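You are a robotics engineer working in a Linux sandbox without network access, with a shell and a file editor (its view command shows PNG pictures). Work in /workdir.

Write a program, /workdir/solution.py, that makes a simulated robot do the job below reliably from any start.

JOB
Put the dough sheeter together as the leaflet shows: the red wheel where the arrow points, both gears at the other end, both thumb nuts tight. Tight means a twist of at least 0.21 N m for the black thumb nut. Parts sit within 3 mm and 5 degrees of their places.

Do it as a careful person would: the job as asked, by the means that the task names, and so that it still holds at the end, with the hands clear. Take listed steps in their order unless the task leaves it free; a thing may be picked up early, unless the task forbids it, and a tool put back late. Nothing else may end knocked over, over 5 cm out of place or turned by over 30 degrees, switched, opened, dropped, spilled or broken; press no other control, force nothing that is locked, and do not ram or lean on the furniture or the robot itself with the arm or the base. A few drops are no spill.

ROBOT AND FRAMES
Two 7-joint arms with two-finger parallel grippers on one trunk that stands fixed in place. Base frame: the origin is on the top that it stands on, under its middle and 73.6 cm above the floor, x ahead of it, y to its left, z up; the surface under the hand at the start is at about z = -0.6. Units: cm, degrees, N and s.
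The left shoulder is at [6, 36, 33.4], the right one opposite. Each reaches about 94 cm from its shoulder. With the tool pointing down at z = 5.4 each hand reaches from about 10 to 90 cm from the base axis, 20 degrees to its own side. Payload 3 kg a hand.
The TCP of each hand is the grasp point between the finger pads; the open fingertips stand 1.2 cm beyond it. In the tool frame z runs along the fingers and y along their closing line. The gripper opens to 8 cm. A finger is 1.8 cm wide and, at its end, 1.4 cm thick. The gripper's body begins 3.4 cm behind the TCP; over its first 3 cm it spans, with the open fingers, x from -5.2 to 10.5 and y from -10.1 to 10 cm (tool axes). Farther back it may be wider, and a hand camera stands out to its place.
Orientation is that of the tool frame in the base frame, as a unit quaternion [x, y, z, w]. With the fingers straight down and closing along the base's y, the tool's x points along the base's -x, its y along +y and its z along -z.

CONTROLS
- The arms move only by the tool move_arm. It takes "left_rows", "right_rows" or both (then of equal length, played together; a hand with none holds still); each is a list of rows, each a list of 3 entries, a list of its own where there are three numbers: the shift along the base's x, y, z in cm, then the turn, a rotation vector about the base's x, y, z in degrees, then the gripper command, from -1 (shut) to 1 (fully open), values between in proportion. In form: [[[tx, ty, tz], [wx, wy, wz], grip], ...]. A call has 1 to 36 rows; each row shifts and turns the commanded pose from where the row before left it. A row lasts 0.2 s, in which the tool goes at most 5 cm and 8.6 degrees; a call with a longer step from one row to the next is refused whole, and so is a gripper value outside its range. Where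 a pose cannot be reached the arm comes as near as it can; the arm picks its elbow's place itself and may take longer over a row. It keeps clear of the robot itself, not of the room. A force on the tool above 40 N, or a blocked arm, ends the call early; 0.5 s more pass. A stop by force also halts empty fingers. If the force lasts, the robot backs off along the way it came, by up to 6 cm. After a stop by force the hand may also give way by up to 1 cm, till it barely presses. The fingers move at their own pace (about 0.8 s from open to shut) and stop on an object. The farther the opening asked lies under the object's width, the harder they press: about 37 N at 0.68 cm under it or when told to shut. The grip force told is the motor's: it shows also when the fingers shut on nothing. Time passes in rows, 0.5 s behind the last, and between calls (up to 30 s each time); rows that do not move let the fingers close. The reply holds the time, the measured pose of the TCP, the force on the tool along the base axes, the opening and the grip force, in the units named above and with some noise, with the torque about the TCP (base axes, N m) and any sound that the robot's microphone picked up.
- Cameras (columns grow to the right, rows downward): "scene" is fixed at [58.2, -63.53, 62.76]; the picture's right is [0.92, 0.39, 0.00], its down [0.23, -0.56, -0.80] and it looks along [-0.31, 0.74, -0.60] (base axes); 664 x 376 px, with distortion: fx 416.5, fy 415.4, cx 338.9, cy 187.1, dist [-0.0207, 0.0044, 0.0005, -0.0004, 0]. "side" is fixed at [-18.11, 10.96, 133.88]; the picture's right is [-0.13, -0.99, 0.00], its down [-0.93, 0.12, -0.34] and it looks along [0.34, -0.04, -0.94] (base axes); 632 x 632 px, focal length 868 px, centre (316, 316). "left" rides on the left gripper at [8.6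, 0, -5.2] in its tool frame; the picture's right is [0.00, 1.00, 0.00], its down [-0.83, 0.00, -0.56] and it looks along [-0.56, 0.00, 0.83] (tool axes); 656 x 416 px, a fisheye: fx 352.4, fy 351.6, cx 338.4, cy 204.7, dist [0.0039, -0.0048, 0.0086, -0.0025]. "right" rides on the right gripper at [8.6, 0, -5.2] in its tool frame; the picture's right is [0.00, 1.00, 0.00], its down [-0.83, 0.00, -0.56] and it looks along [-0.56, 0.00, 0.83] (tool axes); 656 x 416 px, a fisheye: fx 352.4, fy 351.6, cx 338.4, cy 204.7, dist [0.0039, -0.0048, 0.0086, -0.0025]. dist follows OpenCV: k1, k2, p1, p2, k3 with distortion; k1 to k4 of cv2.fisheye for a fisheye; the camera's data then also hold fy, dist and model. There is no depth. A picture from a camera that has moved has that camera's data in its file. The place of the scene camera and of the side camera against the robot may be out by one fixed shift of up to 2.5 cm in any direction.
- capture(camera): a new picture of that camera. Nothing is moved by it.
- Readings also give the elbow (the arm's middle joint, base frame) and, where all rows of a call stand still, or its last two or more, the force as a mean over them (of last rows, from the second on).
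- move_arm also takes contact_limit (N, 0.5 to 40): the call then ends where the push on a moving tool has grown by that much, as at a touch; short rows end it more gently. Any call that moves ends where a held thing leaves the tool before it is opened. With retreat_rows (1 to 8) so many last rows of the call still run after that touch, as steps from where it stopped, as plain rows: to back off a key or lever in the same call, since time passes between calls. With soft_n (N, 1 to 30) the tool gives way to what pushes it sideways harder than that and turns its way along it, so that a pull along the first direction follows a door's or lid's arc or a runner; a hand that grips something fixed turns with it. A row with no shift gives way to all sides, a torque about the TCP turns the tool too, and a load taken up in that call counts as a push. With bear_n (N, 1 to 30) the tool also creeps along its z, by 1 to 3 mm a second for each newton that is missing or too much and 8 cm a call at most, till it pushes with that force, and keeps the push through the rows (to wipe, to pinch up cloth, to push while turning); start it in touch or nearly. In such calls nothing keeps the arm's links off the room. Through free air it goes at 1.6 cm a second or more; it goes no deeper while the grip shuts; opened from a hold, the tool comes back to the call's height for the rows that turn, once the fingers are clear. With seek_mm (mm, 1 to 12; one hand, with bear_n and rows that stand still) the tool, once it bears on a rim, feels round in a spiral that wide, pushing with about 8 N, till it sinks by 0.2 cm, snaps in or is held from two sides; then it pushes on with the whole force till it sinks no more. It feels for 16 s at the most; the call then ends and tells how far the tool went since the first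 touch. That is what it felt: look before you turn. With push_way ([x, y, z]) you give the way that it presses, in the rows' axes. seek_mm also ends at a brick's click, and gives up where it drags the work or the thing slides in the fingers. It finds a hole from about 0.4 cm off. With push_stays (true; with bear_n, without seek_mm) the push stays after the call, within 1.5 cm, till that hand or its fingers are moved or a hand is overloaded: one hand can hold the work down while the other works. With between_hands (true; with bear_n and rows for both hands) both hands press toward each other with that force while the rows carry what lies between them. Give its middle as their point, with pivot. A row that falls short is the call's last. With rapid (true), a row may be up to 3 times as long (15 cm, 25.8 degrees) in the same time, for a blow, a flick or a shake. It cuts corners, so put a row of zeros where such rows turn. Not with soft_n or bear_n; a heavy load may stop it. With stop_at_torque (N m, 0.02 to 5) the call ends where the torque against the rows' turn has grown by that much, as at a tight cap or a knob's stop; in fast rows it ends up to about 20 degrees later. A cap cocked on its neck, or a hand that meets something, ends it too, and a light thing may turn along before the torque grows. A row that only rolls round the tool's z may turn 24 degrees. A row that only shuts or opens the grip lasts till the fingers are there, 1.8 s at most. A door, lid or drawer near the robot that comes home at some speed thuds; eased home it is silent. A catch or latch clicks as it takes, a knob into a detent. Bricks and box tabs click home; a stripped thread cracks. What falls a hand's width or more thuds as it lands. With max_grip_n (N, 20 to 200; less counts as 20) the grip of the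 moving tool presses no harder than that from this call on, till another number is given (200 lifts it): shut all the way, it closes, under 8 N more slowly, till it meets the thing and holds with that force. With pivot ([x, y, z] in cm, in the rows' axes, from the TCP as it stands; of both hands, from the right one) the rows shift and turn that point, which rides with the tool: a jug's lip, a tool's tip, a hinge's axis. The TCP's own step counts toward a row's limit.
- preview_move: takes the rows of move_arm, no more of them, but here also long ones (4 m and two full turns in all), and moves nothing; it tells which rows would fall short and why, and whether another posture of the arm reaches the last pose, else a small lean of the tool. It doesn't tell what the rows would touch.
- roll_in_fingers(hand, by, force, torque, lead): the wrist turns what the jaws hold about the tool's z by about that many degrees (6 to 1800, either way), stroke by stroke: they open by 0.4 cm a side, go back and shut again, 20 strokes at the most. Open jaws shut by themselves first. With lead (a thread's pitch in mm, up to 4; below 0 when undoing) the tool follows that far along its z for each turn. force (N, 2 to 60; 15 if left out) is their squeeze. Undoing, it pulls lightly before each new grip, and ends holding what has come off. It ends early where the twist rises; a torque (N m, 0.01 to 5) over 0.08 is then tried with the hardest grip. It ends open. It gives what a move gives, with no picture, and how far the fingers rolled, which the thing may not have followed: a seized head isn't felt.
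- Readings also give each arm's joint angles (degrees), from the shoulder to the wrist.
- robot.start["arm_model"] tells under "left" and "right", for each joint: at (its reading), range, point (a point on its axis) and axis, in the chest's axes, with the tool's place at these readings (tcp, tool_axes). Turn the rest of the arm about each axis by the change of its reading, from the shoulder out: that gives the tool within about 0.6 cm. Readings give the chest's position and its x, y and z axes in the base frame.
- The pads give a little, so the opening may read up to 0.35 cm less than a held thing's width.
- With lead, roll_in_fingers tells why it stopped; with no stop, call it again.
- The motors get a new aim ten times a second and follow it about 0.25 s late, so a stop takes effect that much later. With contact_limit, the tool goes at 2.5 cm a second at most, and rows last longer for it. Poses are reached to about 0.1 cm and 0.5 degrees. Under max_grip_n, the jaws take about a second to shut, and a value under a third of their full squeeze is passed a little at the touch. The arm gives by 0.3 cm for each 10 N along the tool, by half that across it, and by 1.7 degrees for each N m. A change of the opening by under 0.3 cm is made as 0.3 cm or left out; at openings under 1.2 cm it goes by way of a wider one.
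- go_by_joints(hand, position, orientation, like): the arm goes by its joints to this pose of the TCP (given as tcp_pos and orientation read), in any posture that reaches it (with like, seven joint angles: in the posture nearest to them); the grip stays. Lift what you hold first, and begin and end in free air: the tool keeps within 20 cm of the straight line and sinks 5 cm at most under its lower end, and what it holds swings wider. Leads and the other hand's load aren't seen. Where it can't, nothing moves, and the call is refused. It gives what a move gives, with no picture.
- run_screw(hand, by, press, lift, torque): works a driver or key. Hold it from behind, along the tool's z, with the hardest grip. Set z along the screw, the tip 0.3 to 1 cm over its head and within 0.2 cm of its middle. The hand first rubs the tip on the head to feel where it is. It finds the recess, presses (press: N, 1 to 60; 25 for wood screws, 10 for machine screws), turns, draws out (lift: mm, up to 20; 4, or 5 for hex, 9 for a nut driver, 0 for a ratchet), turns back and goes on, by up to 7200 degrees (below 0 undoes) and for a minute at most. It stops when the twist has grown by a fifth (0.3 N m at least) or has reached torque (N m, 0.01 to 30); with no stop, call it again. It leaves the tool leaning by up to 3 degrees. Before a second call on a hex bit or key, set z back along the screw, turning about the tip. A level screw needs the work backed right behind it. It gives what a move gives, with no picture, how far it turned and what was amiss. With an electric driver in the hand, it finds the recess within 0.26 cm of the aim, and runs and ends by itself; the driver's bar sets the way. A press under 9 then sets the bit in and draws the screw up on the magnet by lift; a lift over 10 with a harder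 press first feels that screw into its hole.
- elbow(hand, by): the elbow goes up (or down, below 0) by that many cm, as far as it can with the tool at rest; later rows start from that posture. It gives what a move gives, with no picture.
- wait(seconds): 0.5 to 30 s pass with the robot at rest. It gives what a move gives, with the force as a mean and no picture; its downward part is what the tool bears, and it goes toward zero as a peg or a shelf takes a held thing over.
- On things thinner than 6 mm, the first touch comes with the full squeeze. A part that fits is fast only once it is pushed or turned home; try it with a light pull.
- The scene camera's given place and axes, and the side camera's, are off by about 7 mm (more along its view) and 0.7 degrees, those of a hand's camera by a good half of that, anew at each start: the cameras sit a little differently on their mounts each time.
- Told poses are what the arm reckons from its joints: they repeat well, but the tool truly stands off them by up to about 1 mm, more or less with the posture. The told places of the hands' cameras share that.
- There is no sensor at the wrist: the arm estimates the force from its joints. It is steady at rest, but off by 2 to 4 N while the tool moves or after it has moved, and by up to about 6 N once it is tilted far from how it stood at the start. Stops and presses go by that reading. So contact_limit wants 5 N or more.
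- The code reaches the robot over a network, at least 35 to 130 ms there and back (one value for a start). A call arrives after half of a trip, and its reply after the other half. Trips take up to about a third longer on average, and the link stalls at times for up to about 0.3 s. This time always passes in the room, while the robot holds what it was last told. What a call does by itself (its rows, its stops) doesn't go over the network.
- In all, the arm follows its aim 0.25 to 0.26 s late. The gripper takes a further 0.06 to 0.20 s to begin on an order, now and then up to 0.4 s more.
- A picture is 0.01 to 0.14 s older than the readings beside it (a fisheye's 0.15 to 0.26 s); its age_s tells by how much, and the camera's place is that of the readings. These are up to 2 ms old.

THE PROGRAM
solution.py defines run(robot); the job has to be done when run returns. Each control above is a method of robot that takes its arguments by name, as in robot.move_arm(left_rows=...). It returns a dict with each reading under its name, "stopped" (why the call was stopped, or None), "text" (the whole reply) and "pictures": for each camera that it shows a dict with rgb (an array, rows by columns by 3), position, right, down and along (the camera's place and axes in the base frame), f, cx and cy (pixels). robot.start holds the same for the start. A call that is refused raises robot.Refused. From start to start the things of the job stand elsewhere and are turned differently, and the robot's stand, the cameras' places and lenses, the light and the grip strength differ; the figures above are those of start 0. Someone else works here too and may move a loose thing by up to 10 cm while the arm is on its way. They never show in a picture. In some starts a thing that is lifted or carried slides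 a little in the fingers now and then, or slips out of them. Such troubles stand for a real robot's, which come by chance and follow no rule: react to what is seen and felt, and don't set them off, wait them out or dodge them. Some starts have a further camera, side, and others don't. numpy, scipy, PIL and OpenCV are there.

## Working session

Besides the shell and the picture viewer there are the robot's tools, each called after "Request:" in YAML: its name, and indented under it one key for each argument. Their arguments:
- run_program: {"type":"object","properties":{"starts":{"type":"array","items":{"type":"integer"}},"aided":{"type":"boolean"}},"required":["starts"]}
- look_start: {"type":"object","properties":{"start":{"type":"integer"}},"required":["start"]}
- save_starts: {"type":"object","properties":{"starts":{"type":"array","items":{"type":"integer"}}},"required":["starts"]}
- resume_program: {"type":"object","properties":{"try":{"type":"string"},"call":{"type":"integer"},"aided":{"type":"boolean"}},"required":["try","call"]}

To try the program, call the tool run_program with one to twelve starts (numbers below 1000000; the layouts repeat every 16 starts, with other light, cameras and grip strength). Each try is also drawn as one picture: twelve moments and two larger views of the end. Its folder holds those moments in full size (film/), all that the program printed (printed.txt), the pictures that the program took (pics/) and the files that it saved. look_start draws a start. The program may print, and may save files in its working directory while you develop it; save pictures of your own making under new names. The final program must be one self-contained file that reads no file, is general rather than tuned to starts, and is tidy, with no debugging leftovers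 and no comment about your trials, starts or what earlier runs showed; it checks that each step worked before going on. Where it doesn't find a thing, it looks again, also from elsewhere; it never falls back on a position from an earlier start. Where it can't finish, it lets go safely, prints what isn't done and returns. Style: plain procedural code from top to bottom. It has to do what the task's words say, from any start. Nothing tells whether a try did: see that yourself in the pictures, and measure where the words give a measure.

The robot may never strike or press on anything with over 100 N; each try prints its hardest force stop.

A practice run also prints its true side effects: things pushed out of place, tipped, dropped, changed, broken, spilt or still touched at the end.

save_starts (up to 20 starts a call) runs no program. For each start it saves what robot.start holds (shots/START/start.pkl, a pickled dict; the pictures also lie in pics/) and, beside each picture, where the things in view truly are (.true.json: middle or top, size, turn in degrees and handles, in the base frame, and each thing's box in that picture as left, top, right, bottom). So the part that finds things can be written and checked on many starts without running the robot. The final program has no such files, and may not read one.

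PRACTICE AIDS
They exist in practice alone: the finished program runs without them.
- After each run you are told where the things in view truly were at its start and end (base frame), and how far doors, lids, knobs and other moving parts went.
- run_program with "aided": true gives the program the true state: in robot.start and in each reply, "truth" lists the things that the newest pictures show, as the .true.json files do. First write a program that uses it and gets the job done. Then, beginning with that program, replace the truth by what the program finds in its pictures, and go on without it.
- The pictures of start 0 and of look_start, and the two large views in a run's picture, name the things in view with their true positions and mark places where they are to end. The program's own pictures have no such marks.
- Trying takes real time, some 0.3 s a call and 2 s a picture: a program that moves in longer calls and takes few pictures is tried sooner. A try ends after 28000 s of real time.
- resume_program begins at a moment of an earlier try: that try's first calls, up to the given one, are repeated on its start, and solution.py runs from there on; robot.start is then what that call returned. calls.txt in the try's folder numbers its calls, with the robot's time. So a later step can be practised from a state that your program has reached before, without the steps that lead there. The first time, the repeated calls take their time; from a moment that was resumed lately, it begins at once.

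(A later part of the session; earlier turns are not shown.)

```bash
cd /workdir && cat src/j_work.py src/k_run.py
```

```text
# ---------------------------------------------------------------- taking and laying down

TOUCH = 7


def creep(job, hand, target, limit=TOUCH):
    """Goes to a pose, the last of the way slowly, and stops at a touch; tells whether it got there."""
    way = target[:3, 3] - job['aim'][hand][:3, 3]
    if np.linalg.norm(way) > 3.5 and not glide(job, hand, shifted(target, -2 * unit(way)), step=0.5, contact_limit=limit):
        return False
    return glide(job, hand, target, step=0.2, contact_limit=limit)


def rise(job, hand, height):
    return glide(job, hand, shifted(job['aim'][hand], Z * height), step=1.0)


def still_there(job, hand, thing):
    """Corrects a part's pose by a picture from where the hand is; tells whether the part shows there."""
    view = take_view(job, hand)
    at, share = fit_thing(job, [view], thing, thing['pose'], (0.3, 0.3, 0.01, 0.1, 0.1, 2), (9, 6, 4, 2))
    match = colour_match(job, [view], thing, at)
    debug('still there', view['name'], round(share, 2), match and round(match, 2), at[:3, 3] - thing['pose'][:3, 3], round(angle_between(at, thing['pose']), 1))
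    if match is None:
        return True
    if share < 0.25 or match < 0.25 or distance(at, thing['pose']) > 0.7:
        return False
    thing['pose'] = at
    return True


def find_seat(job, view, spread):
    """Corrects how the held part sits in the hand, and searches wider if it has slid."""
    held = job['held']
    thing, pads = held['thing'], view['tool'] @ pose((0, 0, 0.4))
    start = view['tool'] @ held['seat']
    at, share = fit_thing(job, [view], thing, start, spread, (10, 6, 4, 3, 2), pads)
    if share < 0.8 * held['share']:
        debug('seat doubtful', round(share, 2))
        for pitch in (0, -4, 4, -9, 9, -16, 16, -25, 25):
            for slide in ((0, 0), (0, 0.4), (0.4, 0), (-0.4, 0), (0, 0.9)):
                guess = pads @ nudge(np.array([slide[0], 0, slide[1], 0, pitch, 0.0])) @ inverse(pads) @ start
                trial = fit_thing(job, [view], thing, guess, (0.3, 0.1, 0.3, 1, 5, 1), (16, 10, 6, 4, 3, 2), pads)
                at, share = max((at, share), (trial[0], trial[1] - 0.04), key=lambda fit: fit[1])
            if share > 0.85 * held['share']:
                break
    debug('seat', view['name'], round(share, 2), (inverse(pads) @ at @ inverse(start) @ pads)[:3, 3], rotation_vector((inverse(pads) @ at @ inverse(start) @ pads)[:3, :3]))
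    if share > 0.25:
        held['seat'], held['share'], thing['pose'] = inverse(view['tool']) @ at, share, at


def take(job, thing, plan):
    """Picks a part up; tells whether the hand now holds it in free air."""
    hand, grip = plan['hand'], inverse(thing['pose']) @ plan['tool']
    take_turn(job, hand)
    job['busy'], back = hand, pose((0, 0, -plan['back']))
    job['tried'].append((plan['tool'], 4))
    if not travel(job, hand, plan['joints'], surroundings(job, hand)):
        job['tried'].append((plan['tool'], 16))
        return False
    set_opening(job, hand, plan['opening'])
    if not still_there(job, hand, thing):
        return False
    there = creep(job, hand, shifted(thing['pose'] @ grip @ back, 3 * Z)) and still_there(job, hand, thing)
    lying = thing['pose']
    for station in [shifted(lying @ grip @ back, 3 * Z), lying @ grip @ back] + [lying @ grip] * (plan['back'] > 0):
        there = there and creep(job, hand, station)
    off = inverse(tool_now(job, hand)) @ lying @ grip
    debug('take', hand, there, off[:3, 3])
    if there:
        set_opening(job, hand, 0)
        debug('closed', opening_now(job, hand), round(plan['grip']['width'], 2), job['reply'][hand + '_wrist_force'], job['reply'][hand + '_grasp_force'])
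        if abs(opening_now(job, hand) - plan['grip']['width']) < (0.3 if plan['grip']['exact'] else 0.9):
            seat = nudge(np.r_[off[:3, 3] * (1, 0, 1) - Y * plan.get('aside', 0), rotation_vector(off[:3, :3]) * Y]) @ inverse(grip)
            job['held'] = {'hand': hand, 'thing': thing, 'seat': seat, 'opening': opening_now(job, hand), 'share': 0.45,
                           'origin': {**plan, 'at': lying, 'tool': lying @ grip}}
            if creep(job, hand, shifted(job['aim'][hand], Z), 30) and rise(job, hand, plan['height'] - 1):
                debug('lifted', opening_now(job, hand), job['reply'][hand + '_wrist_force'], job['reply'][hand + '_moment'])
                find_seat(job, take_view(job, hand), (0.05, 0.1, 0.05, 0.5, 1, 0.5) if plan['grip']['exact'] else (0.3, 0.3, 0.3, 8, 8, 8))
                return True
            creep(job, hand, lying @ grip, 15)
            job['held'], thing['pose'] = None, lying
        set_opening(job, hand, plan['opening'])
    job['tried'].append((plan['tool'], 16))
    glide(job, hand, job['aim'][hand] @ back)
    rise(job, hand, max(1, plan['tool'][2, 3] + plan['height'] - job['aim'][hand][2, 3]))
    return False


def let_go(job, height):
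    held, job['held'] = job['held'], None
    set_opening(job, held['hand'], loosened(held['opening']))
    rise(job, held['hand'], height)


def lay_down(job):
    """Lays the held part on a free spot of the table, or else back where it was."""
    held = job['held']
    hand, thing = held['hand'], held['thing']
    scene = surroundings(job, hand)
    for plan in (plan_laying_down(job, hand, scene, thing, held['seat'], held['opening']), held['origin']):
        if plan and travel(job, hand, plan['joints'], scene):
            for limit in (8, 12):
                if job['aim'][hand][2, 3] > plan['tool'][2, 3] + 0.25:
                    creep(job, hand, shifted(plan['tool'], -0.3 * Z), limit)
            debug('laid', plan['at'][:3, 3], tool_now(job, hand)[:3, 3] - plan['tool'][:3, 3])
            let_go(job, plan['height'])
            thing['pose'] = plan['at']
            return
    raise RuntimeError('there is no place to lay the ' + thing['kind'] + ' down')


# ---------------------------------------------------------------- fitting

# How far over its place a part first meets the frame; rollers and blocks meet the top of the slots.
ENTRIES = {'bridge': STUD_TOP - UPRIGHT_TOP, 'nut': STUD_TOP - UPRIGHT_TOP - BRIDGE_THICKNESS, 'plate': PIN_TOP - PIN_POST_TOP}


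def sight_in(job, local):
    """From a picture of the held part over the frame, the tool's pose that puts the part at a pose in the frame."""
    view, frame = take_view(job, job['held']['hand']), job['frame']
    find_seat(job, view, (0.03, 0.05, 0.03, 0.3, 0.5, 0.3))
    about = frame['pose'] @ pose(local[:3, 3])
    at, share = fit_thing(job, [view], frame, frame['pose'], (0.2, 0.2, 0.03, 0.05, 0.05, 0.5), (6, 4, 3, 2), about)
    debug('frame', view['name'], round(share, 2), (inverse(about) @ at @ pose(local[:3, 3]))[:3, 3], rotation_vector((inverse(about) @ at)[:3, :3]))
    return (at if share > 0.25 else frame['pose']) @ local @ inverse(job['held']['seat'])


def steady(job, hand, target):
    """Brings the tool to a pose, making up for the sag of the arm and the stick of its joints."""
    creep(job, hand, target, 10)
    for _ in range(3):
        now = tool_now(job, hand)
        off = np.r_[target[:3, 3] - now[:3, 3], rotation_vector(target[:3, :3] @ now[:3, :3].T)]
        if job['reply']['stopped'] or np.linalg.norm(off * (1, 1, 0.3, 0.05, 0.05, 0.15)) < 0.045:
            break
        aim = job['aim'][hand]
        glide(job, hand, pose(aim[:3, 3] + 0.6 * off[:3], nudge(0.6 * off)[:3, :3] @ aim[:3, :3]))


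def push_home(job, tool, short):
    """Lowers the held part till the tool is nearly at a pose, a little aside if it catches; tells whether it went in."""
    hand = job['held']['hand']
    start = job['aim'][hand]
    depth = tool_now(job, hand)[2, 3] - tool[2, 3] - (short or -0.2)
    for aside in [(0, 0), (0, 0.12), (0, -0.12), (0.12, 0), (-0.12, 0)]:
        over = shifted(start, job['frame']['pose'][:3, :2] @ aside)
        glide(job, hand, over, step=0.5)
        glide(job, hand, shifted(over, -Z * depth), step=0.2, contact_limit=12)
        debug('push', aside, tool_now(job, hand)[:3, 3] - tool[:3, 3], job['reply'][hand + '_wrist_force'], job['reply'][hand + '_moment'], take_view(job, hand)['name'])
        if tool_now(job, hand)[2, 3] - tool[2, 3] < short + 0.25:
            return True
        glide(job, hand, over, step=0.5)
    return False


def put_in(job, goal):
    """Takes the held part to its place and lets it go there; tells whether it went in."""
    held = job['held']
    hand, thing = held['hand'], held['thing']
    scene = surroundings(job, hand)
    for _, tool, short in ways_in(job, scene, thing, goal, [held['seat']], held['opening'])[0][:6]:
        height = free_height(job, scene, tool, scene['cover'], 3)
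        joints = posture_over(job, hand, scene, tool, height)
        if joints is not None and travel(job, hand, joints, scene):
            break
    else:
        return False
    local = inverse(job['frame']['pose']) @ tool @ held['seat']
    entry = ENTRIES.get(thing['kind'], UPRIGHT_TOP + 1.1 - local[2, 3] / thing['scale']) * thing['scale']
    debug('put in', thing['kind'], 'height', height, 'entry', round(entry, 2), 'short', short, 'tilt', round(slant(-tool[:3, 2])), joints)
    for _ in range(2):
        creep(job, hand, shifted(sight_in(job, local), Z * (entry + 0.5)), 10)
        tool = sight_in(job, local)
        steady(job, hand, shifted(tool, Z * (entry + 0.5)))
        if start_thread(job, goal, entry) if thing['kind'] == 'nut' else push_home(job, tool, short):
            break
        rise(job, hand, tool[2, 3] + height - job['aim'][hand][2, 3])
    else:
        return False
    if thing['kind'] == 'nut':
        run_down(job, goal)
        rise(job, hand, height + 2)
    else:
        let_go(job, height - short)
    thing['pose'] = job['frame']['pose'] @ local
    return True


# ---------------------------------------------------------------- the thumb nuts

PITCH_MM, TIGHT, SNUG = 1.25, 0.21, 0.36


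def bear_down(job, degrees, **options):
    """Pushes the held nut down lightly while turning it clockwise about its own axis."""
    held = job['held']
    hand, count = held['hand'], max(2, int(np.ceil(abs(degrees) / 8)))
    rows = [[[0, 0, 0], [0, 0, -degrees / count], -1]] * count
    if degrees:
        options['pivot'] = (held['thing']['pose'][:3, 3] - tool_now(job, hand)[:3, 3]).tolist()
    take_reply(job, hand, job['robot'].move_arm(**{hand + '_rows': rows}, bear_n=6, **options))
    debug('bear', round(degrees), held['thing']['pose'][:3, 3], job['reply'][hand + '_wrist_force'], job['reply'][hand + '_moment'], job['reply']['stopped'])


def start_thread(job, goal, entry):
    """Sets the held nut on its stud and gives it a first turn; tells whether it has sunk on to the thread."""
    hand, thing = job['held']['hand'], job['held']['thing']
    glide(job, hand, shifted(job['aim'][hand], -1.2 * Z), step=0.1, contact_limit=6)
    debug('touch', thing['pose'][:3, 3] - goal[:3, 3])
    for seeking in (False, True):
        if seeking:
            bear_down(job, 0, seek_mm=3)
        if joints_now(job, hand)[6] > -110:
            bear_down(job, max(-270, -120 - joints_now(job, hand)[6]))
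        bear_down(job, 200)
        if thing['pose'][2, 3] < goal[2, 3] + entry - 0.3:
            return True
    return False


def tighten(job, hand):
    """Twists the nut between the fingers a little at a time; gives the twist that it bore."""
    opening, twists = opening_now(job, hand), []
    glide(job, hand, job['aim'][hand] @ pose(axes=turn(Z, min(0, 40 - joints_now(job, hand)[6]) - 4)))
    glide(job, hand, job['aim'][hand] @ pose(axes=turn(Z, 4)), job['aim'][hand] @ pose(axes=turn(Z, 6)))
    idle = job['reply'][hand + '_moment'][2]
    set_opening(job, hand, 0)
    while len(twists) < 24 and sum(twist > SNUG for twist in twists) < 3:
        glide(job, hand, job['aim'][hand] @ pose(axes=turn(Z, 2)))
        twists.append(job['reply'][hand + '_moment'][2] - idle)
    debug('twists', idle, np.array(twists))
    set_opening(job, hand, opening)
    return sorted(twists)[-3]


def run_down(job, goal):
    """Screws the nut that the hand has started down on to the bridge, and tightens it."""
    held, job['held'] = job['held'], None
    hand, thing = held['hand'], held['thing']
    over = thing['pose'][2, 3] - goal[2, 3]
    set_opening(job, hand, held['opening'] + 1)
    for _ in range(9):
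        upright = turn(Z, heading(-job['aim'][hand][:3, 0])) @ DOWN
        steady(job, hand, pose(goal[:3, 3] + Z * (max(over, 0) + 1.0), upright))
        take_reply(job, hand, job['robot'].roll_in_fingers(hand=hand, by=720, force=15, torque=SNUG, lead=PITCH_MM))
        job['grip'][hand] = opening_now(job, hand) / 4 - 1
        over = max(0, over - job['reply']['fingers rolled'] / 360 * PITCH_MM / 10)
        stopped, view = job['reply']['stopped'], take_view(job, hand)
        at, share = fit_thing(job, [view], thing, shifted(goal, Z * over), (0.05, 0.05, 0.3, 0.3, 0.3, 0.01), (12, 8, 5, 3, 2))
        debug('rolled', job['reply']['fingers rolled'], stopped, view['name'], round(over, 2), round(share, 2), at[:3, 3] - goal[:3, 3], joints_now(job, hand))
        if share > 0.3:
            over = at[2, 3] - goal[2, 3]
        if over < (0.25 if stopped else 0.02) and tighten(job, hand) > TIGHT + 0.06:
            return
    rise(job, hand, 6)
    raise RuntimeError('a thumb nut does not come tight')


# ---------------------------------------------------------------- the steps

def goal_of(job, place):
    return job['frame']['pose'] @ pose(np.multiply(place, job['frame']['scale']))


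def find_dropped(job, goal):
    """After a slip: frees the hand and looks where the part has come to lie."""
    held, job['held'] = job['held'], None
    hand, thing = held['hand'], held['thing']
    print('The', thing['kind'], 'slipped out of the fingers; looking for it.')
    set_opening(job, hand, loosened(held['opening']))
    rise(job, hand, max(2, 24 + table_height(job) - job['aim'][hand][2, 3]))
    if goal is not None and np.linalg.norm(thing['pose'][:2, 3] - goal[:2, 3]) < 1 and thing['kind'] != 'nut':
        thing['pose'] = min((goal @ pose(axes=symmetry) for symmetry in SYMMETRIES[thing['kind']]),
                            key=lambda at: angle_between(at, thing['pose']))
        if seated(job, hand, thing):
            return
    find_again(job, thing)


def handle(job, thing, goal=None):
    """One attempt to fit a part; with no goal, or no grip that serves, to lay it on a better spot."""
    thing['tries'] += 1
    if not inspect(job, thing):
        return find_again(job, thing)
    for neighbour in burdens(job, thing):
        if neighbour['tries'] <= thing['tries']:
            return handle(job, neighbour)
    plan = (goal is not None and plan_fitting(job, thing, goal)) or plan_shifting(job, thing)
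    if not plan:
        for neighbour in blockers(job, thing):
            if neighbour['tries'] <= thing['tries']:
                return handle(job, neighbour)
        return debug('no plan', thing['kind'])
    debug('plan', thing['kind'], plan['hand'], 'exact' if 'ways' in plan['grip'] else 'shift', round(plan['cost'], 1), 'tilt', round(slant(-plan['tool'][:3, 2])), plan['grip']['tool'][:3, 3], round(plan['opening'], 1), plan['height'], plan['back'])
    try:
        if take(job, thing, plan):
            if 'ways' in plan['grip'] and put_in(job, goal):
                seated(job, plan['hand'], thing)
            else:
                lay_down(job)
    except InterruptedError:
        find_dropped(job, goal)


def fit_part(job, kind, name, place):
    """One step of the leaflet."""
    goal = goal_of(job, place)
    for _ in range(10):
        checkpoint(job)
        if not loose_parts(job, kind):
            look_for(job, kind)
        if not loose_parts(job, kind):
            raise RuntimeError('the ' + name + ' was not found')
        thing = min(loose_parts(job, kind), key=lambda part: 15 * part['tries'] + 40 * len(burdens(job, part))
                    + distance(part['pose'], goal))
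        handle(job, thing, goal)
        if thing['placed']:
            return
    raise RuntimeError('the ' + name + ' could not be fitted')


def clear_the_frame(job):
    """Moves the parts away that lie on the frame's base or that the rollers would lock in."""
    for _ in range(12):
        checkpoint(job)
        crowding = [thing for thing in loose_parts(job) if crowds_the_frame(job, thing) and thing['tries'] < 5]
        debug('crowding', [(thing['kind'], thing['pose'][:3, 3]) for thing in crowding])
        if not crowding:
            return
        handle(job, min(crowding, key=lambda thing: thing['tries']))


# ---------------------------------------------------------------- the job

def begin(robot):
    """All that the program keeps track of. Till the room is seen, its bounds are drawn close."""
    job = {'robot': robot, 'reply': robot.start, 'things': [], 'held': None, 'chance': np.random.default_rng(0),
           'arms': {hand: make_arm(robot.start, hand) for hand in HANDS}, 'grip': dict.fromkeys(HANDS, 1.0),
           'hand points': group_points(HAND_BODY, 2.2), 'robot points': group_points(ROBOT_FIXED + KEEP_CLEAR, 1.0),
           'body gauge': make_gauge(HAND_BODY, (-6.3, 0, -20.1), (12.1, 11.6, -2.2)),
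           'finger gauge': make_gauge([(pose(), finger_solids(0)[3:])], (-2.2, -1.2, -4.5), (2.3, 3.8, 2.4)),
           'bounds': np.array([[0, 0, -1, -28], [1, 0, 0, 66], [0, 1, 0, 52], [0, -1, 0, 52.0]]),
           'views': [], 'white': {}, 'wood': {}, 'tried': [], 'vain': [], 'busy': None, 'done': 0}
    job['aim'] = {hand: tool_now(job, hand) for hand in HANDS}
    job['told mounts'] = {hand: inverse(job['aim'][hand]) @ make_view(robot.start['pictures'][hand], hand, pose(), 8)['tool']
                          for hand in HANDS}
    job['mounts'] = dict(job['told mounts'])
    return job


def learn_the_room(job):
    """Finds the frame, the walls and the leaflet, and how the cameras sit on the hands."""
    for spread in (0, 4, 4):
        job['views'] += survey(job, spread)
        for hand in HANDS:
            set_white(job, hand)
        if find_frame(job):
            break
        job['things'] = []
    else:
        raise RuntimeError('the frame was not found')
    wood = from_above(job, job['views'], ['wood'], table_height(job), job['things'])['wood']
    find_walls(job, wood)
    find_leaflet(job, wood)
    job['leaflet'] = job['things'][-1]
    job['frame views'] = [view for hand in HANDS for view in look_round(job, hand, job['frame'], 4, 27)]
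    calibrate(job, job['frame views'] + best_views(job, job['views'], job['frame'], 4), (8, 5, 4, 3, 2, 2))
    debug('near', job['frame']['pose'][:3, 3], heading(job['frame']['pose'][:3, 0]), job['frame']['scale'], [(inverse(job['told mounts'][h]) @ job['mounts'][h])[:3, 3] for h in HANDS])
    job['views'] += job['frame views']
    job['grips'] = {kind: make_grips(job, kind) for kind in KINDS}


def take_stock(job):
    """Finds all the parts, and goes nearer to those that are in doubt."""
    for kind in KINDS:
        add_parts(job, job['views'], kind, search_region(job))
    find_stands(job)
    for kind in list(KINDS) * 2:
        for thing in loose_parts(job, kind):
            if thing['worth'] < 0.8 * KINDS[kind]['sure'] and not inspect(job, thing):
                forget(job, thing)
        if missing(job, kind):
            look_for(job, kind)


def follow_the_arrow(job):
    """Turns the frame's x to where the arrow points."""
    views = job['frame views']
    for hand in HANDS * 2:
        if abs(read_arrow(job, views)) > 0.4:
            break
        views += look_round(job, hand, job['frame'], 3, 23)
    if read_arrow(job, views) < 0:
        job['frame']['pose'] = job['frame']['pose'] @ pose(axes=turn(Z, 180))


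def look_over(job):
    """A last look at the whole machine."""
    views = [view for hand in HANDS for view in look_round(job, hand, job['frame'], 4, 27)]
    for thing in job['things']:
        if thing['placed']:
            at, share = fit_thing(job, views, thing, thing['pose'], (0.15, 0.15, 0.4, 2, 2, 2))
            debug('last look', thing['kind'], round(share, 2), at[:3, 3] - thing['pose'][:3, 3], colour_match(job, views, thing, at))


def withdraw(job):
    """Lays down what is still held, and takes both hands clear."""
    try:
        if job['held']:
            lay_down(job)
    except (RuntimeError, InterruptedError):
        hand = job['held']['hand']
        job['held'], opening = None, job['held']['opening']
        creep(job, hand, shifted(job['aim'][hand], Z * (table_height(job) + 1.5 - job['aim'][hand][2, 3])), 10)
        set_opening(job, hand, loosened(opening))
        rise(job, hand, 10)
    for hand in HANDS:
        park(job, hand)


def run(robot):
    job = begin(robot)
    try:
        learn_the_room(job)
        take_stock(job)
        follow_the_arrow(job)
        clear_the_frame(job)
        for step in STEPS[job['done']:]:
            fit_part(job, *step)
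            job['done'] += 1
        look_over(job)
        print('The dough sheeter is put together.')
    except (RuntimeError, robot.Refused) as trouble:
        print('Stopped: %s. Not fitted: %s.' % (trouble, ', '.join(name for _, name, _ in STEPS[job['done']:])))
    withdraw(job)
```

```bash
cd /workdir && cat src/i_sight.py src/h_parts.py dbg.py
```

```text
# ---------------------------------------------------------------- close looks

SIDES = np.array([turn(Z, bearing) @ turn(Y, lean)[:, 2] for lean in (12, 34, 50) for bearing in range(0, 360, 30)])
# Where a hand's camera looks from and at to see its half of the table.
SURVEY = [((42, 14, 42), (30, 6, 0)), ((24, 12, 42), (36, 2, 0)), ((22, 22, 42), (13, 16, 0)),
          ((28, 38, 42), (26, 46, 0)), ((44, 38, 42), (48, 46, 0)), ((44, 22, 42), (56, 24, 0))]


def size_of(thing):
    return np.linalg.norm(model_points(thing['model']), axis=1).max() * thing['scale']


def look_at(job, hand, thing, earlier, span):
    """A picture of a thing from a side that shows it well and differs from the earlier views, or None."""
    scene, points = surroundings(job, hand), thinned(thing_points(thing), size_of(thing) / 2)
    middle = (points.min(0) + points.max(0)) / 2
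    eyes, here = middle + span * SIDES, tool_now(job, hand) @ job['mounts'][hand]
    cost = 0.4 * np.linalg.norm(eyes - here[:3, 3], axis=1) + 60 * np.abs(SIDES[:, 2] - 0.83)
    for view in earlier:
        cost += 90 * np.maximum(0, 1.05 - np.linalg.norm(SIDES - unit(camera_of(job, view)[:3, 3] - middle), axis=1))
    others = [other for other in lying_things(job, [thing]) if distance(other['pose'], pose(middle)) < span + size_of(other)]
    for index, eye in enumerate(eyes):
        backs = [(other, inverse(other['pose'])) for other in others]
        cost[index] += 120 * np.mean(np.any([np.zeros(len(points))] + [
            hidden(other['model']['solids'], apply(back, eye) / other['scale'], apply(back, points + 0.4 * Z) / other['scale'])
            for other, back in backs], 0))
    for steepest, count in ((25, 4), (50, 14), (70, len(eyes))):
        for eye in eyes[np.argsort(cost)[:count]]:
            view = look_from(job, hand, eye, middle, scene, steepest)
            if view:
                return view
    return None


def look_round(job, hand, thing, count, span, earlier=()):
    """The earlier views of a thing and so many more."""
    take_turn(job, hand)
    views = list(earlier)
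    for _ in range(count):
        views += filter(None, [look_at(job, hand, thing, views, span)])
    return views


def survey(job, spread=0):
    """Pictures of the whole table from both hands."""
    views = []
    for hand, side in (('right', -1), ('left', 1)):
        take_turn(job, hand)
        scene = surroundings(job, hand)
        for eye, target in SURVEY:
            eye = np.multiply(eye, (1, side, 1)) + job['chance'].uniform(-spread, spread, 3)
            views += filter(None, [look_from(job, hand, eye, np.multiply(target, (1, side, 1)), scene)])
    return views


def level_out(thing):
    """Turns a roller's z upwards, and takes a part that lies all but flat to lie flat."""
    axes = thing['pose'][:3, :3]
    upright = max([a * axis for axis in axes.T for a in SIGNS], key=lambda way: way[2])
    if 'roller' in thing['kind']:
        across = unit(np.cross(Z, axes[:, 0]))
        axes = np.c_[axes[:, 0], across, np.cross(axes[:, 0], across)]
    elif np.radians(slant(upright)) * size_of(thing) < 0.12:
        axes = turn(np.cross(upright, Z) + 1e-9, slant(upright)) @ axes
    thing['pose'] = pose(thing['pose'][:3, 3], axes)


def forget(job, thing):
    job['things'] = [other for other in job['things'] if other is not thing]


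def loose_parts(job, kind=None):
    return [thing for thing in lying_things(job) if thing['kind'] in KINDS and not thing['placed']
            and kind in (None, thing['kind'])]


def search_region(job):
    return on_table(job, 1) & (GRID[..., 0] > -3) & ~footprint(job['leaflet'], 1)


def missing(job, kind):
    return KINDS[kind]['count'] - sum(thing['kind'] == kind for thing in job['things'])


def add_parts(job, views, kind, region, least=0.25):
    """Takes up the missing parts of a kind that the views show in a region."""
    found = candidates(job, views, kind, region, missing(job, kind)) if missing(job, kind) else []
    for thing in found:
        thing['worth'] -= 0.1 * sum(np.linalg.norm(place - thing['pose'][:3, 3]) < 1.5 for place in job['vain'])
        debug('candidate', kind, thing['pose'][:3, 3], round(thing['worth'], 2), round(slant(thing['pose'][:3, 2])))
    for thing in sorted(found, key=lambda thing: -thing['worth'])[:missing(job, kind)]:
        if thing['worth'] > least:
            level_out(thing)
            job['things'].append(thing)


def look_for(job, kind, place=None):
    """Looks for missing parts: round a place where one was, all over the table, and round the frame."""
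    views, wanted, sure = [], missing(job, kind) - 1, 0.9 * KINDS[kind]['sure']
    if place is not None:
        spot = make_thing('spot', pose((*place[:2], table_height(job) + 2)), 1.0, MODELS['block'])
        views += look_round(job, hands_for(job, place)[0], spot, 4, 34)
        add_parts(job, views, kind, search_region(job) & (np.linalg.norm(GRID - place[:2], axis=-1) < 22), sure)
    if missing(job, kind) > wanted:
        views += survey(job, 4)
        add_parts(job, views, kind, search_region(job), sure)
    if missing(job, kind) > wanted:
        for hand in HANDS:
            views += look_round(job, hand, job['frame'], 4, 25)
        add_parts(job, views, kind, search_region(job), 0.2)


def find_again(job, thing):
    forget(job, thing)
    look_for(job, thing['kind'], thing['pose'][:3, 3])


def inspect(job, thing):
    """Pins a part down from nearby, and sees that its neighbours have not moved; tells whether the part is there."""
    hand, span = hands_for(job, thing['pose'][:3, 3])[0], 21 + size_of(thing) / 2
    views = look_round(job, hand, thing, 2, span) or look_round(job, OTHER[hand], thing, 2, span)
    facts, start = KINDS[thing['kind']], thing['pose']
    poses = [pose(start[:3, 3], axes @ start[:3, :3]) for axes in spun([np.eye(3)], range(-6, 7, 3))]
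    worth = pin_down(job, views, thing, poses, (1, 1, 1), 2) if views else 0
    if views and (worth < facts['sure'] + 0.1 or size_of(thing) < 3):
        views = look_round(job, views[0]['hand'], thing, int(worth < facts['sure']), span, views)
        poses = [thing['pose']] + [pose(start[:3, 3], turn(Z, heading(start[:3, 0])) @ axes) for axes in facts['attitudes']]
        worth = pin_down(job, views, thing, poses, (1, 1, 1), 5)
    level_out(thing)
    debug('inspect', thing['kind'], [view['name'] for view in views], round(worth, 2), thing['pose'][:3, 3], thing['pose'][:3, 3] - start[:3, 3], thing['pose'][2, :3])
    thing['worth'] = worth
    if worth < 0.7 * facts['sure']:
        job['vain'].append(start[:3, 3])
        return False
    for other in neighbours(job, thing, 16):
        match = colour_match(job, views, other, other['pose'])
        debug('  neighbour', other['kind'], other['pose'][:2, 3], match and round(match, 2))
        if match is not None and match < 0.15:
            find_again(job, other)
    return True


def seated(job, hand, thing):
    """Looks whether a part sits at its place. If not, it counts as a loose part where it is seen."""
    goal, views = thing['pose'], []

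    def off(at):
        return np.linalg.norm(thing_points(thing, at) - thing_points(thing, goal), axis=1).max()

    for _ in range(2):
        views = look_round(job, hand, thing, 2, 20, views)
        at, share = fit_thing(job, views, thing, goal, (0.15, 0.15, 0.4, 2, 2, 2))
        debug('seated', [view['name'] for view in views], round(share, 2), at[:3, 3] - goal[:3, 3], round(off(at), 2))
        if share > 0.42 and off(at) < 0.3:
            break
    else:
        poses = [pose(goal[:3, 3] + 1.5 * Z, axes @ goal[:3, :3]) for axes in leanings((0, 6, 12), 8)]
        for guess in best_poses(job, views, thing, poses, (0.5, 0.5, 1.75), 4):
            other, other_share = fit_thing(job, views, thing, guess)
            at, share = max((at, share), (other, other_share - 0.06), key=lambda fit: fit[1])
        debug('seated?', round(share, 2), at[:3, 3] - goal[:3, 3], round(off(at), 2))
    thing['placed'] = share > 0.3 and off(at) < 0.45
    if not thing['placed']:
        thing['pose'] = at
    return thing['placed']


def read_arrow(job, views):
    """How clearly the red arrow on the frame's base points along the frame's x; below zero, against it."""
    frame, scores = job['frame'], {a: 0 for a in SIGNS}
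    spots = np.stack(np.meshgrid(np.arange(-2.2, 2.21, 0.05), np.arange(-0.9, 0.91, 0.05)), -1)
    x, y = np.moveaxis(np.abs(spots[6:-6, 6:-6]), -1, 0)
    arrow = np.where(spots[6:-6, 6:-6, 0] < 0.45, y < 0.17, y < 0.45 * (1.6 - x) / 1.15).astype(np.float32)
    for side in SIGNS:
        points = np.dstack([spots + (0, side * 7.45), np.full(spots.shape[:2], BASE_TOP + 0.05)])
        for view in views:
            seen = inverse(camera_of(job, view)) @ frame['pose']
            if not hidden(frame['model']['solids'], inverse(seen)[:3, 3] / frame['scale'], points[18, ::8]).any():
                red = sample(tints(view['rgb'])[..., 0], project(view['lens'], apply(seen, points * frame['scale'])))
                for a in SIGNS:
                    match = cv2.matchTemplate(red, np.ascontiguousarray(arrow[:, ::a]), cv2.TM_CCOEFF_NORMED).max()
                    scores[a] += max(0, match - 0.4) ** 2
    debug('arrow', scores)
    return (scores[1] - scores[-1]) / (scores[1] + scores[-1] + 0.05)


# ---------------------------------------------------------------- finding the loose parts

def leanings(tilts, count):
    return [turn(turn(Z, 360 * index / count)[:, 0], tilt) for tilt in tilts for index in range(count if tilt % 180 else 1)]


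def spun(axes, yaws):
    return [turn(Z, yaw) @ one for one in axes for yaw in yaws]


# For each kind: how many there are, its colour patches as seen from above and their heights over the table,
# the level of the patches in the model, how far its seeds may be off, and the attitudes it may lie in.
ROLLER_PATCHES = [('steel', 0, 5.5, 1.4, 0.4), ('brass', 7.4, 0.9, 0.7, 0), ('brass', -7.4, 0.9, 0.7, 0)]
ROLLER_ATTITUDES = spun([turn(Y, pitch) for pitch in range(-20, 21, 5)], (-4, 0, 4))
KINDS = {
    'wheel roller': {'count': 1, 'seeds': 3, 'sure': 0.36, 'patches': ROLLER_PATCHES + [('red', 9.3, 0.5, 2.4, 0)] * 2, 'heights': (3, 5),
                     'level': 0, 'span': (1, 1, 1.25), 'yaws': range(0, 360, 6), 'attitudes': ROLLER_ATTITUDES},
    'plain roller': {'count': 1, 'seeds': 3, 'sure': 0.36, 'patches': ROLLER_PATCHES + [('white', -9.1, 0.4, 1.6, 0)], 'heights': (2.5, 5),
                     'level': 0, 'span': (1, 1, 1.25), 'yaws': range(0, 360, 6), 'attitudes': ROLLER_ATTITUDES},
    'bridge': {'count': 1, 'seeds': 4, 'sure': 0.48, 'patches': [('green', 0, 8, 2.5, 0.5)], 'heights': (1, 2.5), 'level': 0.5,
               'span': (1, 1, 1.25), 'yaws': range(0, 180, 6),
               'attitudes': spun(leanings((0, 7, 14), 8) + [turn(X, roll) for roll in (90, 140, 220, 270)], (-2, 2))},
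    'plate': {'count': 2, 'seeds': 8, 'sure': 0.48, 'patches': [('white', 0, 5, 2.4, 0.7)], 'heights': (1,), 'level': 0.5,
              'span': (0.75, 0.75, 1.25), 'yaws': range(0, 180, 6),
              'attitudes': spun(leanings((0, 10), 8) + [turn(X, roll) for roll in (90, 180, 270)], (-2, 2))},
    'block': {'count': 4, 'seeds': 12, 'sure': 0.45, 'patches': [('brass', 0, 0.7, 0.7, 0.7)], 'heights': (1.7,), 'level': 0,
              'span': (0.5, 0.5, 0.75), 'yaws': [0],
              'attitudes': spun([np.eye(3), turn(X, 90), turn(Y, 90)], range(0, 180, 15))
              + spun(leanings((28,), 6), range(0, 180, 20))},
    'nut': {'count': 2, 'seeds': 30, 'sure': 0.48, 'patches': [('black', 0, 1.0, 1.0, 0.8)], 'heights': (1.7,), 'level': 0.2,
            'span': (0.5, 0.5, 0.75), 'yaws': [0], 'attitudes': leanings((0, 22, 45, 90, 140, 180), 10)},
}


def colour_match(job, views, thing, at):
    """How well the pictures show a thing's colours at a pose; None where they don't show the place."""
    found = []
    for view in views:
        seen = inverse(camera_of(job, view)) @ at
        screens = screens_in(job, view, screening(job, view, thing))
        for colour, x, length, width, _ in KINDS[thing['kind']]['patches']:
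            spots = [(x + a * length, b * width, KINDS[thing['kind']]['level']) for a in (-0.8, -0.3, 0.3, 0.8) for b in (-0.7, 0.7)]
            points = apply(seen, np.array(spots) * thing['scale'])
            pixels = project(view['lens'], points)
            good = (points[:, 2] > 1) & (pixels > 2).all(1) & (pixels < np.array(view['rgb'].shape[1::-1]) - 3).all(1)
            for solids, screen_seen, scale in screens:
                back = inverse(screen_seen)
                good &= ~hidden(solids, back[:3, 3] / scale, apply(back, points) / scale)
            found.extend(sample(colour_share(job, view, colour), pixels[None])[0, good])
    return np.mean(found) if len(found) >= 5 else None


def pin_down(job, views, thing, poses, span, tries):
    """Searches the poses for the one that fits the views; gives the thing that pose, and returns its worth."""
    best = 0, thing['pose']
    for guess in best_poses(job, views[:4], thing, poses, span, tries):
        at, share = fit_thing(job, views, thing, guess)
        sunk = table_height(job) - thing_points(thing, at)[:, 2].min()
        worth = share * np.sqrt(colour_match(job, views, thing, at) or 0) - max(0, sunk - 0.3)
        best = max(best, (worth, at), key=lambda pair: pair[0])
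    thing['pose'] = best[1]
    return best[0]


def overlaps(thing, other):
    """Whether a thing's middle lies in or right at another thing."""
    local = apply(inverse(other['pose']), [thing['pose'][:3, 3]]) / other['scale']
    return inside_distance(other['model']['solids'], local)[0] < 0.4


def candidates(job, views, kind, region, wanted):
    """Things of a kind that the views show apart from the known things, the likeliest first."""
    facts, peaks, found = KINDS[kind], [], []
    colours = sorted({patch[0] for patch in facts['patches']})
    for height in facts['heights']:
        maps = from_above(job, views, colours, table_height(job) + height, lying_things(job))
        peaks += [(*peak, height) for peak in map_peaks(maps, facts['patches'], facts['yaws'], facts['seeds'], 3, region)]
    for strength, place, yaw, height in sorted(peaks, key=lambda peak: -peak[0]):
        sure = [thing for thing in found if thing['worth'] > facts['sure']]
        if len(sure) >= wanted or strength < 0.1:
            break
        at = pose((*place, table_height(job) + height - facts['level']), turn(Z, yaw))
        thing = make_thing(kind, at, job['frame']['scale'])
        near = best_views(job, views, thing, 6)
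        if near and not any(overlaps(thing, other) for other in sure):
            poses = [at @ pose(axes=axes) for axes in facts['attitudes']]
            thing['worth'] = pin_down(job, near, thing, poses, facts['span'], 3)
            thing['strength'] = strength
            found.append(thing)
    kept = []
    for thing in sorted(found, key=lambda thing: -thing['worth']):
        if thing['worth'] > 0.25 and not any(overlaps(thing, other) for other in kept + lying_things(job)):
            kept.append(thing)
    return kept


import sys as _sys, pickle as _pickle, time as _time, os as _os
np.set_printoptions(precision=2, suppress=True, linewidth=200)
_T0 = _time.time()
RESUME = None
_LAST = {}


def debug(*words):
    with open('log.txt', 'a') as out:
        print('[%4.0f %4.0f]' % (_time.time() - _T0, _time.process_time()), *words, file=out)


def keep_view(job, view, picture):
    job['count'] = job.get('count', 0) + 1
    view['name'] = 'v%03d' % job['count']
    small = dict(picture)
    small['rgb'] = cv2.imencode('.png', picture['rgb'])[1]
    _pickle.dump((small, view['hand'], job['told mounts'][view['hand']], view['opening'], job['reply']['clock'],
                  {h: joints_now(job, h) for h in HANDS}), open(view['name'] + '.pkl', 'wb'))
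    _pickle.dump(_state(job), open('s' + view['name'][1:] + '.pkl', 'wb'))


def _state(job):
    state = {k: v for k, v in job.items() if k not in ('robot', 'views', 'frame views', 'body gauge', 'finger gauge', 'grips', 'reply', 'hand points', 'robot points')}
    state['reply'] = {k: v for k, v in job['reply'].items() if k != 'pictures'}
    return state


def checkpoint(job):
    job['mark'] = job.get('mark', 0) + 1
    job['reply'] = job['robot'].wait(seconds=0.5)
    debug('== checkpoint', job['mark'], 'step', job.get('done'), 'clock', job['reply']['clock'], 'held', bool(job['held']))
    _pickle.dump(_state(job), open('c%02d.pkl' % job['mark'], 'wb'))


_begin, _learn, _stock, _arrow, _clear = begin, learn_the_room, take_stock, follow_the_arrow, clear_the_frame


def begin(robot):
    if RESUME is None:
        return _begin(robot)
    job = {'tried': [], 'vain': [], 'done': 0, **_pickle.loads(RESUME)}
    for thing in job['things']:
        thing.setdefault('tries', 0)
        if thing['kind'] in MODELS:
            thing['model'] = MODELS[thing['kind']]
    if 'step' in job:
        job['done'] = job.pop('step')
    job.update({'robot': robot, 'views': [], 'hand points': group_points(HAND_BODY, 2.2), 'robot points': group_points(ROBOT_FIXED + KEEP_CLEAR, 1.0),
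                'body gauge': make_gauge(HAND_BODY, (-6.3, 0, -20.1), (12.1, 11.6, -2.2)),
                'finger gauge': make_gauge([(pose(), finger_solids(0)[3:])], (-2.2, -1.2, -4.5), (2.3, 3.8, 2.4))})
    job['grips'] = {kind: make_grips(job, kind) for kind in KINDS}
    return job


def learn_the_room(job):
    RESUME or _learn(job)


def take_stock(job):
    RESUME or _stock(job)


def follow_the_arrow(job):
    RESUME or _arrow(job)


def clear_the_frame(job):
    job['done'] or _clear(job)


def debug_move(job, hand, through, aim):
    if not through:
        now, r = tool_now(job, hand), job['reply']
        debug('  !', _sys._getframe(3).f_code.co_name, _sys._getframe(2).f_code.co_name, hand, (r['stopped'] or 'short')[:110], now[:3, 3], 'off', now[:3, 3] - aim[:3, 3], round(angle_between(now, aim), 1), 'F', r[hand + '_wrist_force'], 'w', r[hand + '_gripper_width'])
    for line in job['reply']['text'].split('\n'):
        if 'sound' in line or 'heard' in line or 'thud' in line or 'crack' in line:
            debug('  sound:', line[:150])


_run = run


def run(robot):
    _run(robot)
    robot.capture(camera='scene')
```

```bash
cd /workdir && cat runs/018_start2/log.txt | cut -c1-260 | head -120; cat runs/018_start2/printed.txt; ls runs
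```

```text
[  63    9] near [35.25 -6.57 -0.39] -89.88605481063018 0.9866215334061061 [array([-0.32,  0.08,  0.42]), array([-0.07,  0.15, -0.17])]
[  74   14] candidate wheel roller [ 20.73 -14.34   2.72] 0.47 8
[  85   19] candidate plain roller [ 30.37 -33.66   4.37] 0.37 9
[  88   21] candidate bridge [14.86  7.59 -0.56] 0.61 0
[  91   22] candidate plate [ 53.93 -38.81  -0.4 ] 0.64 1
[  91   22] candidate plate [56.23 20.63 -0.4 ] 0.62 1
[  97   25] candidate block [22.45  4.53  0.6 ] 0.58 1
[  97   25] candidate block [36.63  6.76  0.64] 0.52 0
[  97   25] candidate block [37.54 -2.33  1.42] 0.52 1
[  97   25] candidate block [22.87 -0.27  0.73] 0.51 0
[ 100   27] candidate nut [46.6  20.38  0.26] 0.64 2
[ 100   27] candidate nut [46.69  7.55  0.32] 0.62 0
[ 102   29] arrow {-1: np.float32(0.3902805), 1: np.float32(0.7716762)}
[ 121   29] arrow {-1: np.float32(0.7190052), 1: np.float32(1.410308)}
[ 132   30] arrow {-1: np.float32(1.0511774), 1: np.float32(2.042385)}
[ 142   30] arrow {-1: np.float32(1.4075291), 1: np.float32(2.7051349)}
[ 154   31] arrow {-1: np.float32(1.7403526), 1: np.float32(3.3486862)}
[ 155   31] == checkpoint 1 step 0 clock 169.0 held False
[ 156   32] crowding [('block', array([37.54, -2.33,  1.42]))]
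[ 164   33] inspect block ['v033', 'v034'] 0.61 [37.56 -2.35  1.56] [ 0.02 -0.02  0.13] [-0.  0.  1.]
[ 164   33]   neighbour block [36.63  6.76] 0.98
[ 164   33]   neighbour nut [46.69  7.55] 0.98
[ 164   33]   neighbour wheel roller [ 20.73 -14.34] 0.48
[ 164   33]   neighbour block [22.87 -0.27] 0.89
[ 164   33]   neighbour block [22.45  4.53] 0.88
[ 168   37] cramped [(np.float64(0.69), np.float64(0.8), np.float64(0.1), array([607.9,  18. ,  -6. ,   0.5,  -2.5,   1.6,   7.8])), (np.float64(0.64), np.float64(0.4), np.float64(0.18), array([ 99.2, -28.4,  -3. ,   0.5,   1.8,   2. ,   7.5]))]
[ 172   41] cramped [(np.float64(0.62), np.float64(0.46), np.float64(0.11), array([-60.2,   9.1,  11.1,   0.3,  -1.8,   1.8,   7.5])), (np.float64(0.5), np.float64(0.5), np.float64(0.0), array([-451.8,   14.9,    1.7,   -0.3,   -2.2,    1.8,    7.8]))]
[ 175   44] cramped [(np.float64(0.69), np.float64(0.6), np.float64(0.1), array([-473.4,   15.9,   -9.4,    0.7,   -0.8,    1.7,    6.8])), (np.float64(0.67), np.float64(0.29), np.float64(0.3), array([283. ,  20.3,   6.4,  -0.4,  -1.7,   2.1,   7.7]))]
[ 190   45] inspect block ['v035', 'v036'] 0.56 [36.62  6.76  0.55] [-0.01  0.   -0.09] [-0.  0.  1.]
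[ 190   45]   neighbour block [37.56 -2.35] 0.9
[ 191   45]   neighbour nut [46.69  7.55] 1.0
[ 191   45]   neighbour block [22.45  4.53] 1.0
[ 191   45]   neighbour block [22.87 -0.27] 1.0
[ 191   45]   neighbour nut [46.6  20.38] None
[ 199   53] cramped [(np.float64(1.23), np.float64(1.0), np.float64(0.6), array([629.2,  -3.7,   0.7,  -0.1,   0. ,   1.1,   7. ])), (np.float64(1.23), np.float64(1.0), np.float64(0.6), array([-91.8,  -6.4,  -0.9,   0.1,  -0. ,   1.2,   7.5]))]
[ 199   53] plan block right shift -1.2 tilt 4 [0.07 0.12 1.07] 7.0 10.5 0
[ 208   53] still there v037 0.49 1.0 [ 0.04 -0.02  0.  ] 0.8
[ 211   53] still there v038 0.41 1.0 [-0.02 -0.02  0.01] 0.1
[ 213   53] take right True [-0.07  0.02 -0.03]
[ 214   53] closed 2.19 2.57 [0.3, 0.8, 0.8] 41.9
[ 217   53] lifted 2.19 [-0.2, 1.1, -0.8] [-0.04, 0.07, -0.19]
[ 218   53] seat doubtful 0.23
[ 219   54] seat v039 0.23 [ 0.16  0.1  -0.19] [ 1.19  1.24 10.77]
[ 234   54] laid [ 46.   -49.     0.69] [-0.02 -0.03 -0.13]
[ 236   54] == checkpoint 2 step 0 clock 269.6 held False
[ 237   55] crowding [('block', array([37.56, -2.35,  1.56]))]
[ 245   56] inspect block ['v040', 'v041'] 0.49 [37.57 -2.35  1.45] [ 0.02  0.   -0.11] [ 0. -0.  1.]
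[ 245   56]   neighbour nut [46.69  7.55] 0.98
[ 245   56]   neighbour wheel roller [ 20.73 -14.34] 0.42
[ 245   56]   neighbour block [22.87 -0.27] 0.91
[ 245   56]   neighbour block [22.45  4.53] 1.0
[ 249   60] cramped [(np.float64(0.37), np.float64(0.7), np.float64(-0.2), array([665.3,  14.6,   2.6,  -0.8,  -0.4,   1.5,   4.6])), (np.float64(0.35), np.float64(0.7), np.float64(-0.2), array([-53.8,  14.2,   2. ,  -0.8,  -0.8,   1.4,   5.3]))]
[ 252   62] cramped [(np.float64(0.51), np.float64(0.5), np.float64(0.0), array([-623.9,  -24.4,   -3.9,   -0.1,    1.4,    1.8,    7.3])), (np.float64(0.41), np.float64(0.9), np.float64(-0.2), array([-116.7,   17.9,   -6.4,    0.5,    0.6,    1.4,    4.3]))]
[ 252   62] no plan block
[ 254   62] == checkpoint 3 step 0 clock 291.6 held False
[ 255   63] crowding [('block', array([37.57, -2.35,  1.45]))]
[ 262   64] inspect block ['v042', 'v043'] 0.51 [37.59 -2.33  1.43] [ 0.02  0.02 -0.02] [ 0. -0.  1.]
[ 262   64]   neighbour nut [46.69  7.55] 0.95
[ 262   64]   neighbour wheel roller [ 20.73 -14.34] 0.21
[ 262   64]   neighbour block [22.87 -0.27] 0.9
[ 262   64]   neighbour block [22.45  4.53] 1.0
[ 266   68] cramped [(np.float64(0.44), np.float64(0.6), np.float64(-0.1), array([605.9,  15.1,  -7.5,   0.8,   0.7,   1.8,   4.1])), (np.float64(0.37), np.float64(0.58), np.float64(-0.15), array([-423.7,    6. ,    9.8,    0.4,   -0.7,    1.6,    6.1]))]
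[ 268   70] cramped [(np.float64(0.48), np.float64(0.7), np.float64(-0.1), array([603.3,  15.2,  -7.6,   0.8,  -0.6,   1.6,   4.3])), (np.float64(0.41), np.float64(0.8), np.float64(-0.2), array([244.4,  14.7,  -3.2,   0.8,  -0.1,   1.6,   5.2]))]
[ 268   70] no plan block
[ 271   70] == checkpoint 4 step 0 clock 308.8 held False
[ 272   72] crowding [('block', array([37.59, -2.33,  1.43]))]
[ 278   72] inspect block ['v044', 'v045'] 0.47 [37.55 -2.22  1.28] [-0.05  0.1  -0.15] [-0.  0.  1.]
[ 278   72]   neighbour nut [46.69  7.55] 1.0
[ 278   72]   neighbour wheel roller [ 20.73 -14.34] 0.11
[ 300   78] candidate wheel roller [ 20.76 -14.25   2.73] 0.42 12
[ 300   78]   neighbour block [22.87 -0.27] 0.94
[ 300   78]   neighbour block [22.45  4.53] 1.0
[ 304   81] cramped [(np.float64(0.35), np.float64(0.6), np.float64(-0.2), array([660. ,  13.3,   3.6,  -0.8,  -0.2,   1.5,   5.9])), (np.float64(0.35), np.float64(0.7), np.float64(-0.2), array([-57.9,  12.2,   7.3,  -0.5,  -0.8,   1.5,   6. ]))]
[ 306   84] cramped [(np.float64(0.43), np.float64(0.5), np.float64(-0.1), array([243.2,  16.6,  -8.3,   0.7,   0.1,   1.9,   3.1])), (np.float64(0.42), np.float64(0.4), np.float64(0.0), array([457.8, -22.2,  -4.8,  -0.5,   1.7,   2. ,   7. ]))]
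[ 306   84] no plan block
[ 310   84] == checkpoint 5 step 0 clock 360.6 held False
[ 312   85] crowding [('block', array([37.55, -2.22,  1.28]))]
[ 319   85] inspect block ['v050', 'v051'] 0.51 [37.62 -2.28  1.48] [ 0.07 -0.06  0.2 ] [0. 0. 1.]
[ 319   86]   neighbour nut [46.69  7.55] 0.89
[ 319   86]   neighbour wheel roller [ 20.76 -14.25] 0.55
[ 319   86]   neighbour block [22.87 -0.27] 0.91
[ 319   86]   neighbour block [22.45  4.53] 1.0
[ 323   89] cramped [(np.float64(0.56), np.float64(0.4), np.float64(0.1), array([-110.5,   16.1,   -8.5,    0.8,   -1.5,    1.9,    7.2])), (np.float64(0.51), np.float64(0.73), np.float64(-0.1), array([242.9,  18.9,  -6.5,   0.5,  -0. ,   1.5,   7. ]))]
[ 325   92] cramped [(np.float64(0.63), np.float64(0.5), np.float64(0.1), array([-620.3,  -21.5,   -7.5,   -0.6,    1.4,    1.9,    7.8])), (np.float64(0.47), np.float64(0.73), np.float64(-0.05), array([103. , -23.6, -10.7,  -0.2,   1.9,   1.6,   7.7]))]
[ 325   92] no plan block
[ 328   92] == checkpoint 6 step 0 clock 379.8 held False
[ 329   93] crowding []
[ 330   93] == checkpoint 7 step 0 clock 382.0 held False
[ 339   93] inspect wheel roller ['v052', 'v053'] 0.51 [ 20.7  -14.26   2.8 ] [-0.06 -0.01  0.07] [ 0.13 -0.    0.99]
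[ 339   93]   neighbour plain roller [ 30.37 -33.66] 0.5
[ 339   93]   neighbour bridge [14.86  7.59] 1.0
[ 339   93]   neighbour block [22.87 -0.27] 1.0
[ 339   93]   neighbour block [37.62 -2.28] 1.0
[ 339   93]   neighbour block [22.45  4.53] 1.0
[ 339   94] plan wheel roller left exact 7.2 tilt 13 [-0.74  0.    0.  ] 5.9 13.5 0
[ 342   94] still there v054 0.59 0.8 [0.04 0.02 0.  ] 0.1
[ 346   94] still there v055 0.58 0.42 [ 0.01  0.05 -0.01] 0.1
[ 348   94] take left True [0.   0.02 0.09]
[ 349   94] closed 3.92 3.95 [-1.2, 0.1, -0.1] 42.0
[ 353   94] lifted 3.92 [0.5, 0.7, -6.0] [-0.05, 0.09, -0.06]
[ 354   94] seat v056 0.65 [ 0.   -0.02  0.02] [-0.01 -0.55 -0.15]
[ 356   94] put in wheel roller height 15.0 entry 8.56 short 0 tilt 5 [ 94.69   4.32 -40.   137.05   9.46  36.04 -42.64]
[ 357   94] seat v057 0.55 [ 0.   -0.    0.01] [0.01 0.16 0.1 ]
[ 357   94] frame v057 0.62 [-0.02 -0.   -0.02] [ 0.   -0.   -0.05]
[ 362   94] seat v058 0.57 [ 0.01 -0.01 -0.02] [ 0.01 -0.18  0.08]
[ 362   94] frame v058 0.54 [-0.01 -0.02 -0.01] [-0.04  0.    0.07]
[ 372   94]   ! push_home glide left stopped in row 11 (left hand): the force on the tool changed by as much as was asked; the commanded pose now l [35.22 -5.84  5.2 ] off [-0.03 -0.02  0.34] 0.2 F [0.2, -0.1, -0.6] w 3.92
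[ 373   94] push (0, 0) [-0.03 -0.02  0.13] [0.2, -0.1, -0.6] [0.38, 0.05, 0.07] v059
[ 382   95] seated ['v060', 'v061'] 0.63 [-0.06  0.    0.06] 0.11
[ 383   95] == checkpoint 8 step 1 clock 458.6 held False
[ 388   95] inspect block ['v062', 'v063'] 0.57 [22.82 -0.23  0.69] [-0.05  0.04 -0.04] [0. 0. 1.]
[ 388   95]   neighbour block [22.45  4.53] 0.88
[ 388   95]   neighbour bridge [14.86  7.59] 1.0
[ 388   95]   neighbour block [37.62 -2.28] None
[ 390   97] plan block right exact 34.1 tilt 40 [ 0.   -1.08  0.59] 4.2 12.0 2.4
[ 395   97] still there v064 0.61 0.51 [ 0.04 -0.02 -0.  ] 0.2
[ 399   97] still there v065 0.5 1.0 [ 0.04 -0.01  0.  ] 0.6
[ 402   97] take right True [-0.   -0.01  0.01]
[ 403   97] closed 2.21 2.23 [1.7, -0.8, 3.4] 41.8
[ 407   97] lifted 2.21 [-0.5, -1.6, -0.1] [0.13, -0.13, -0.01]
Stopped: the upper block could not be fitted. Not fitted: upper block, bridge, thumb nut, thumb nut, feed plate, feed plate.
002_start0
003_start0
004_start0
006_start0
007_start0
007_start1
007_start10
007_start11
007_start2
007_start3
007_start4
007_start5
007_start6
007_start7
007_start8
007_start9
008_start12
008_start13
008_start14
008_start15
009_start3
010_start3
011_start3
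012_start3
013_start3
014_start3
015_start3
016_start3
017_start3
018_start1
018_start2
018_start5
018_start6
```

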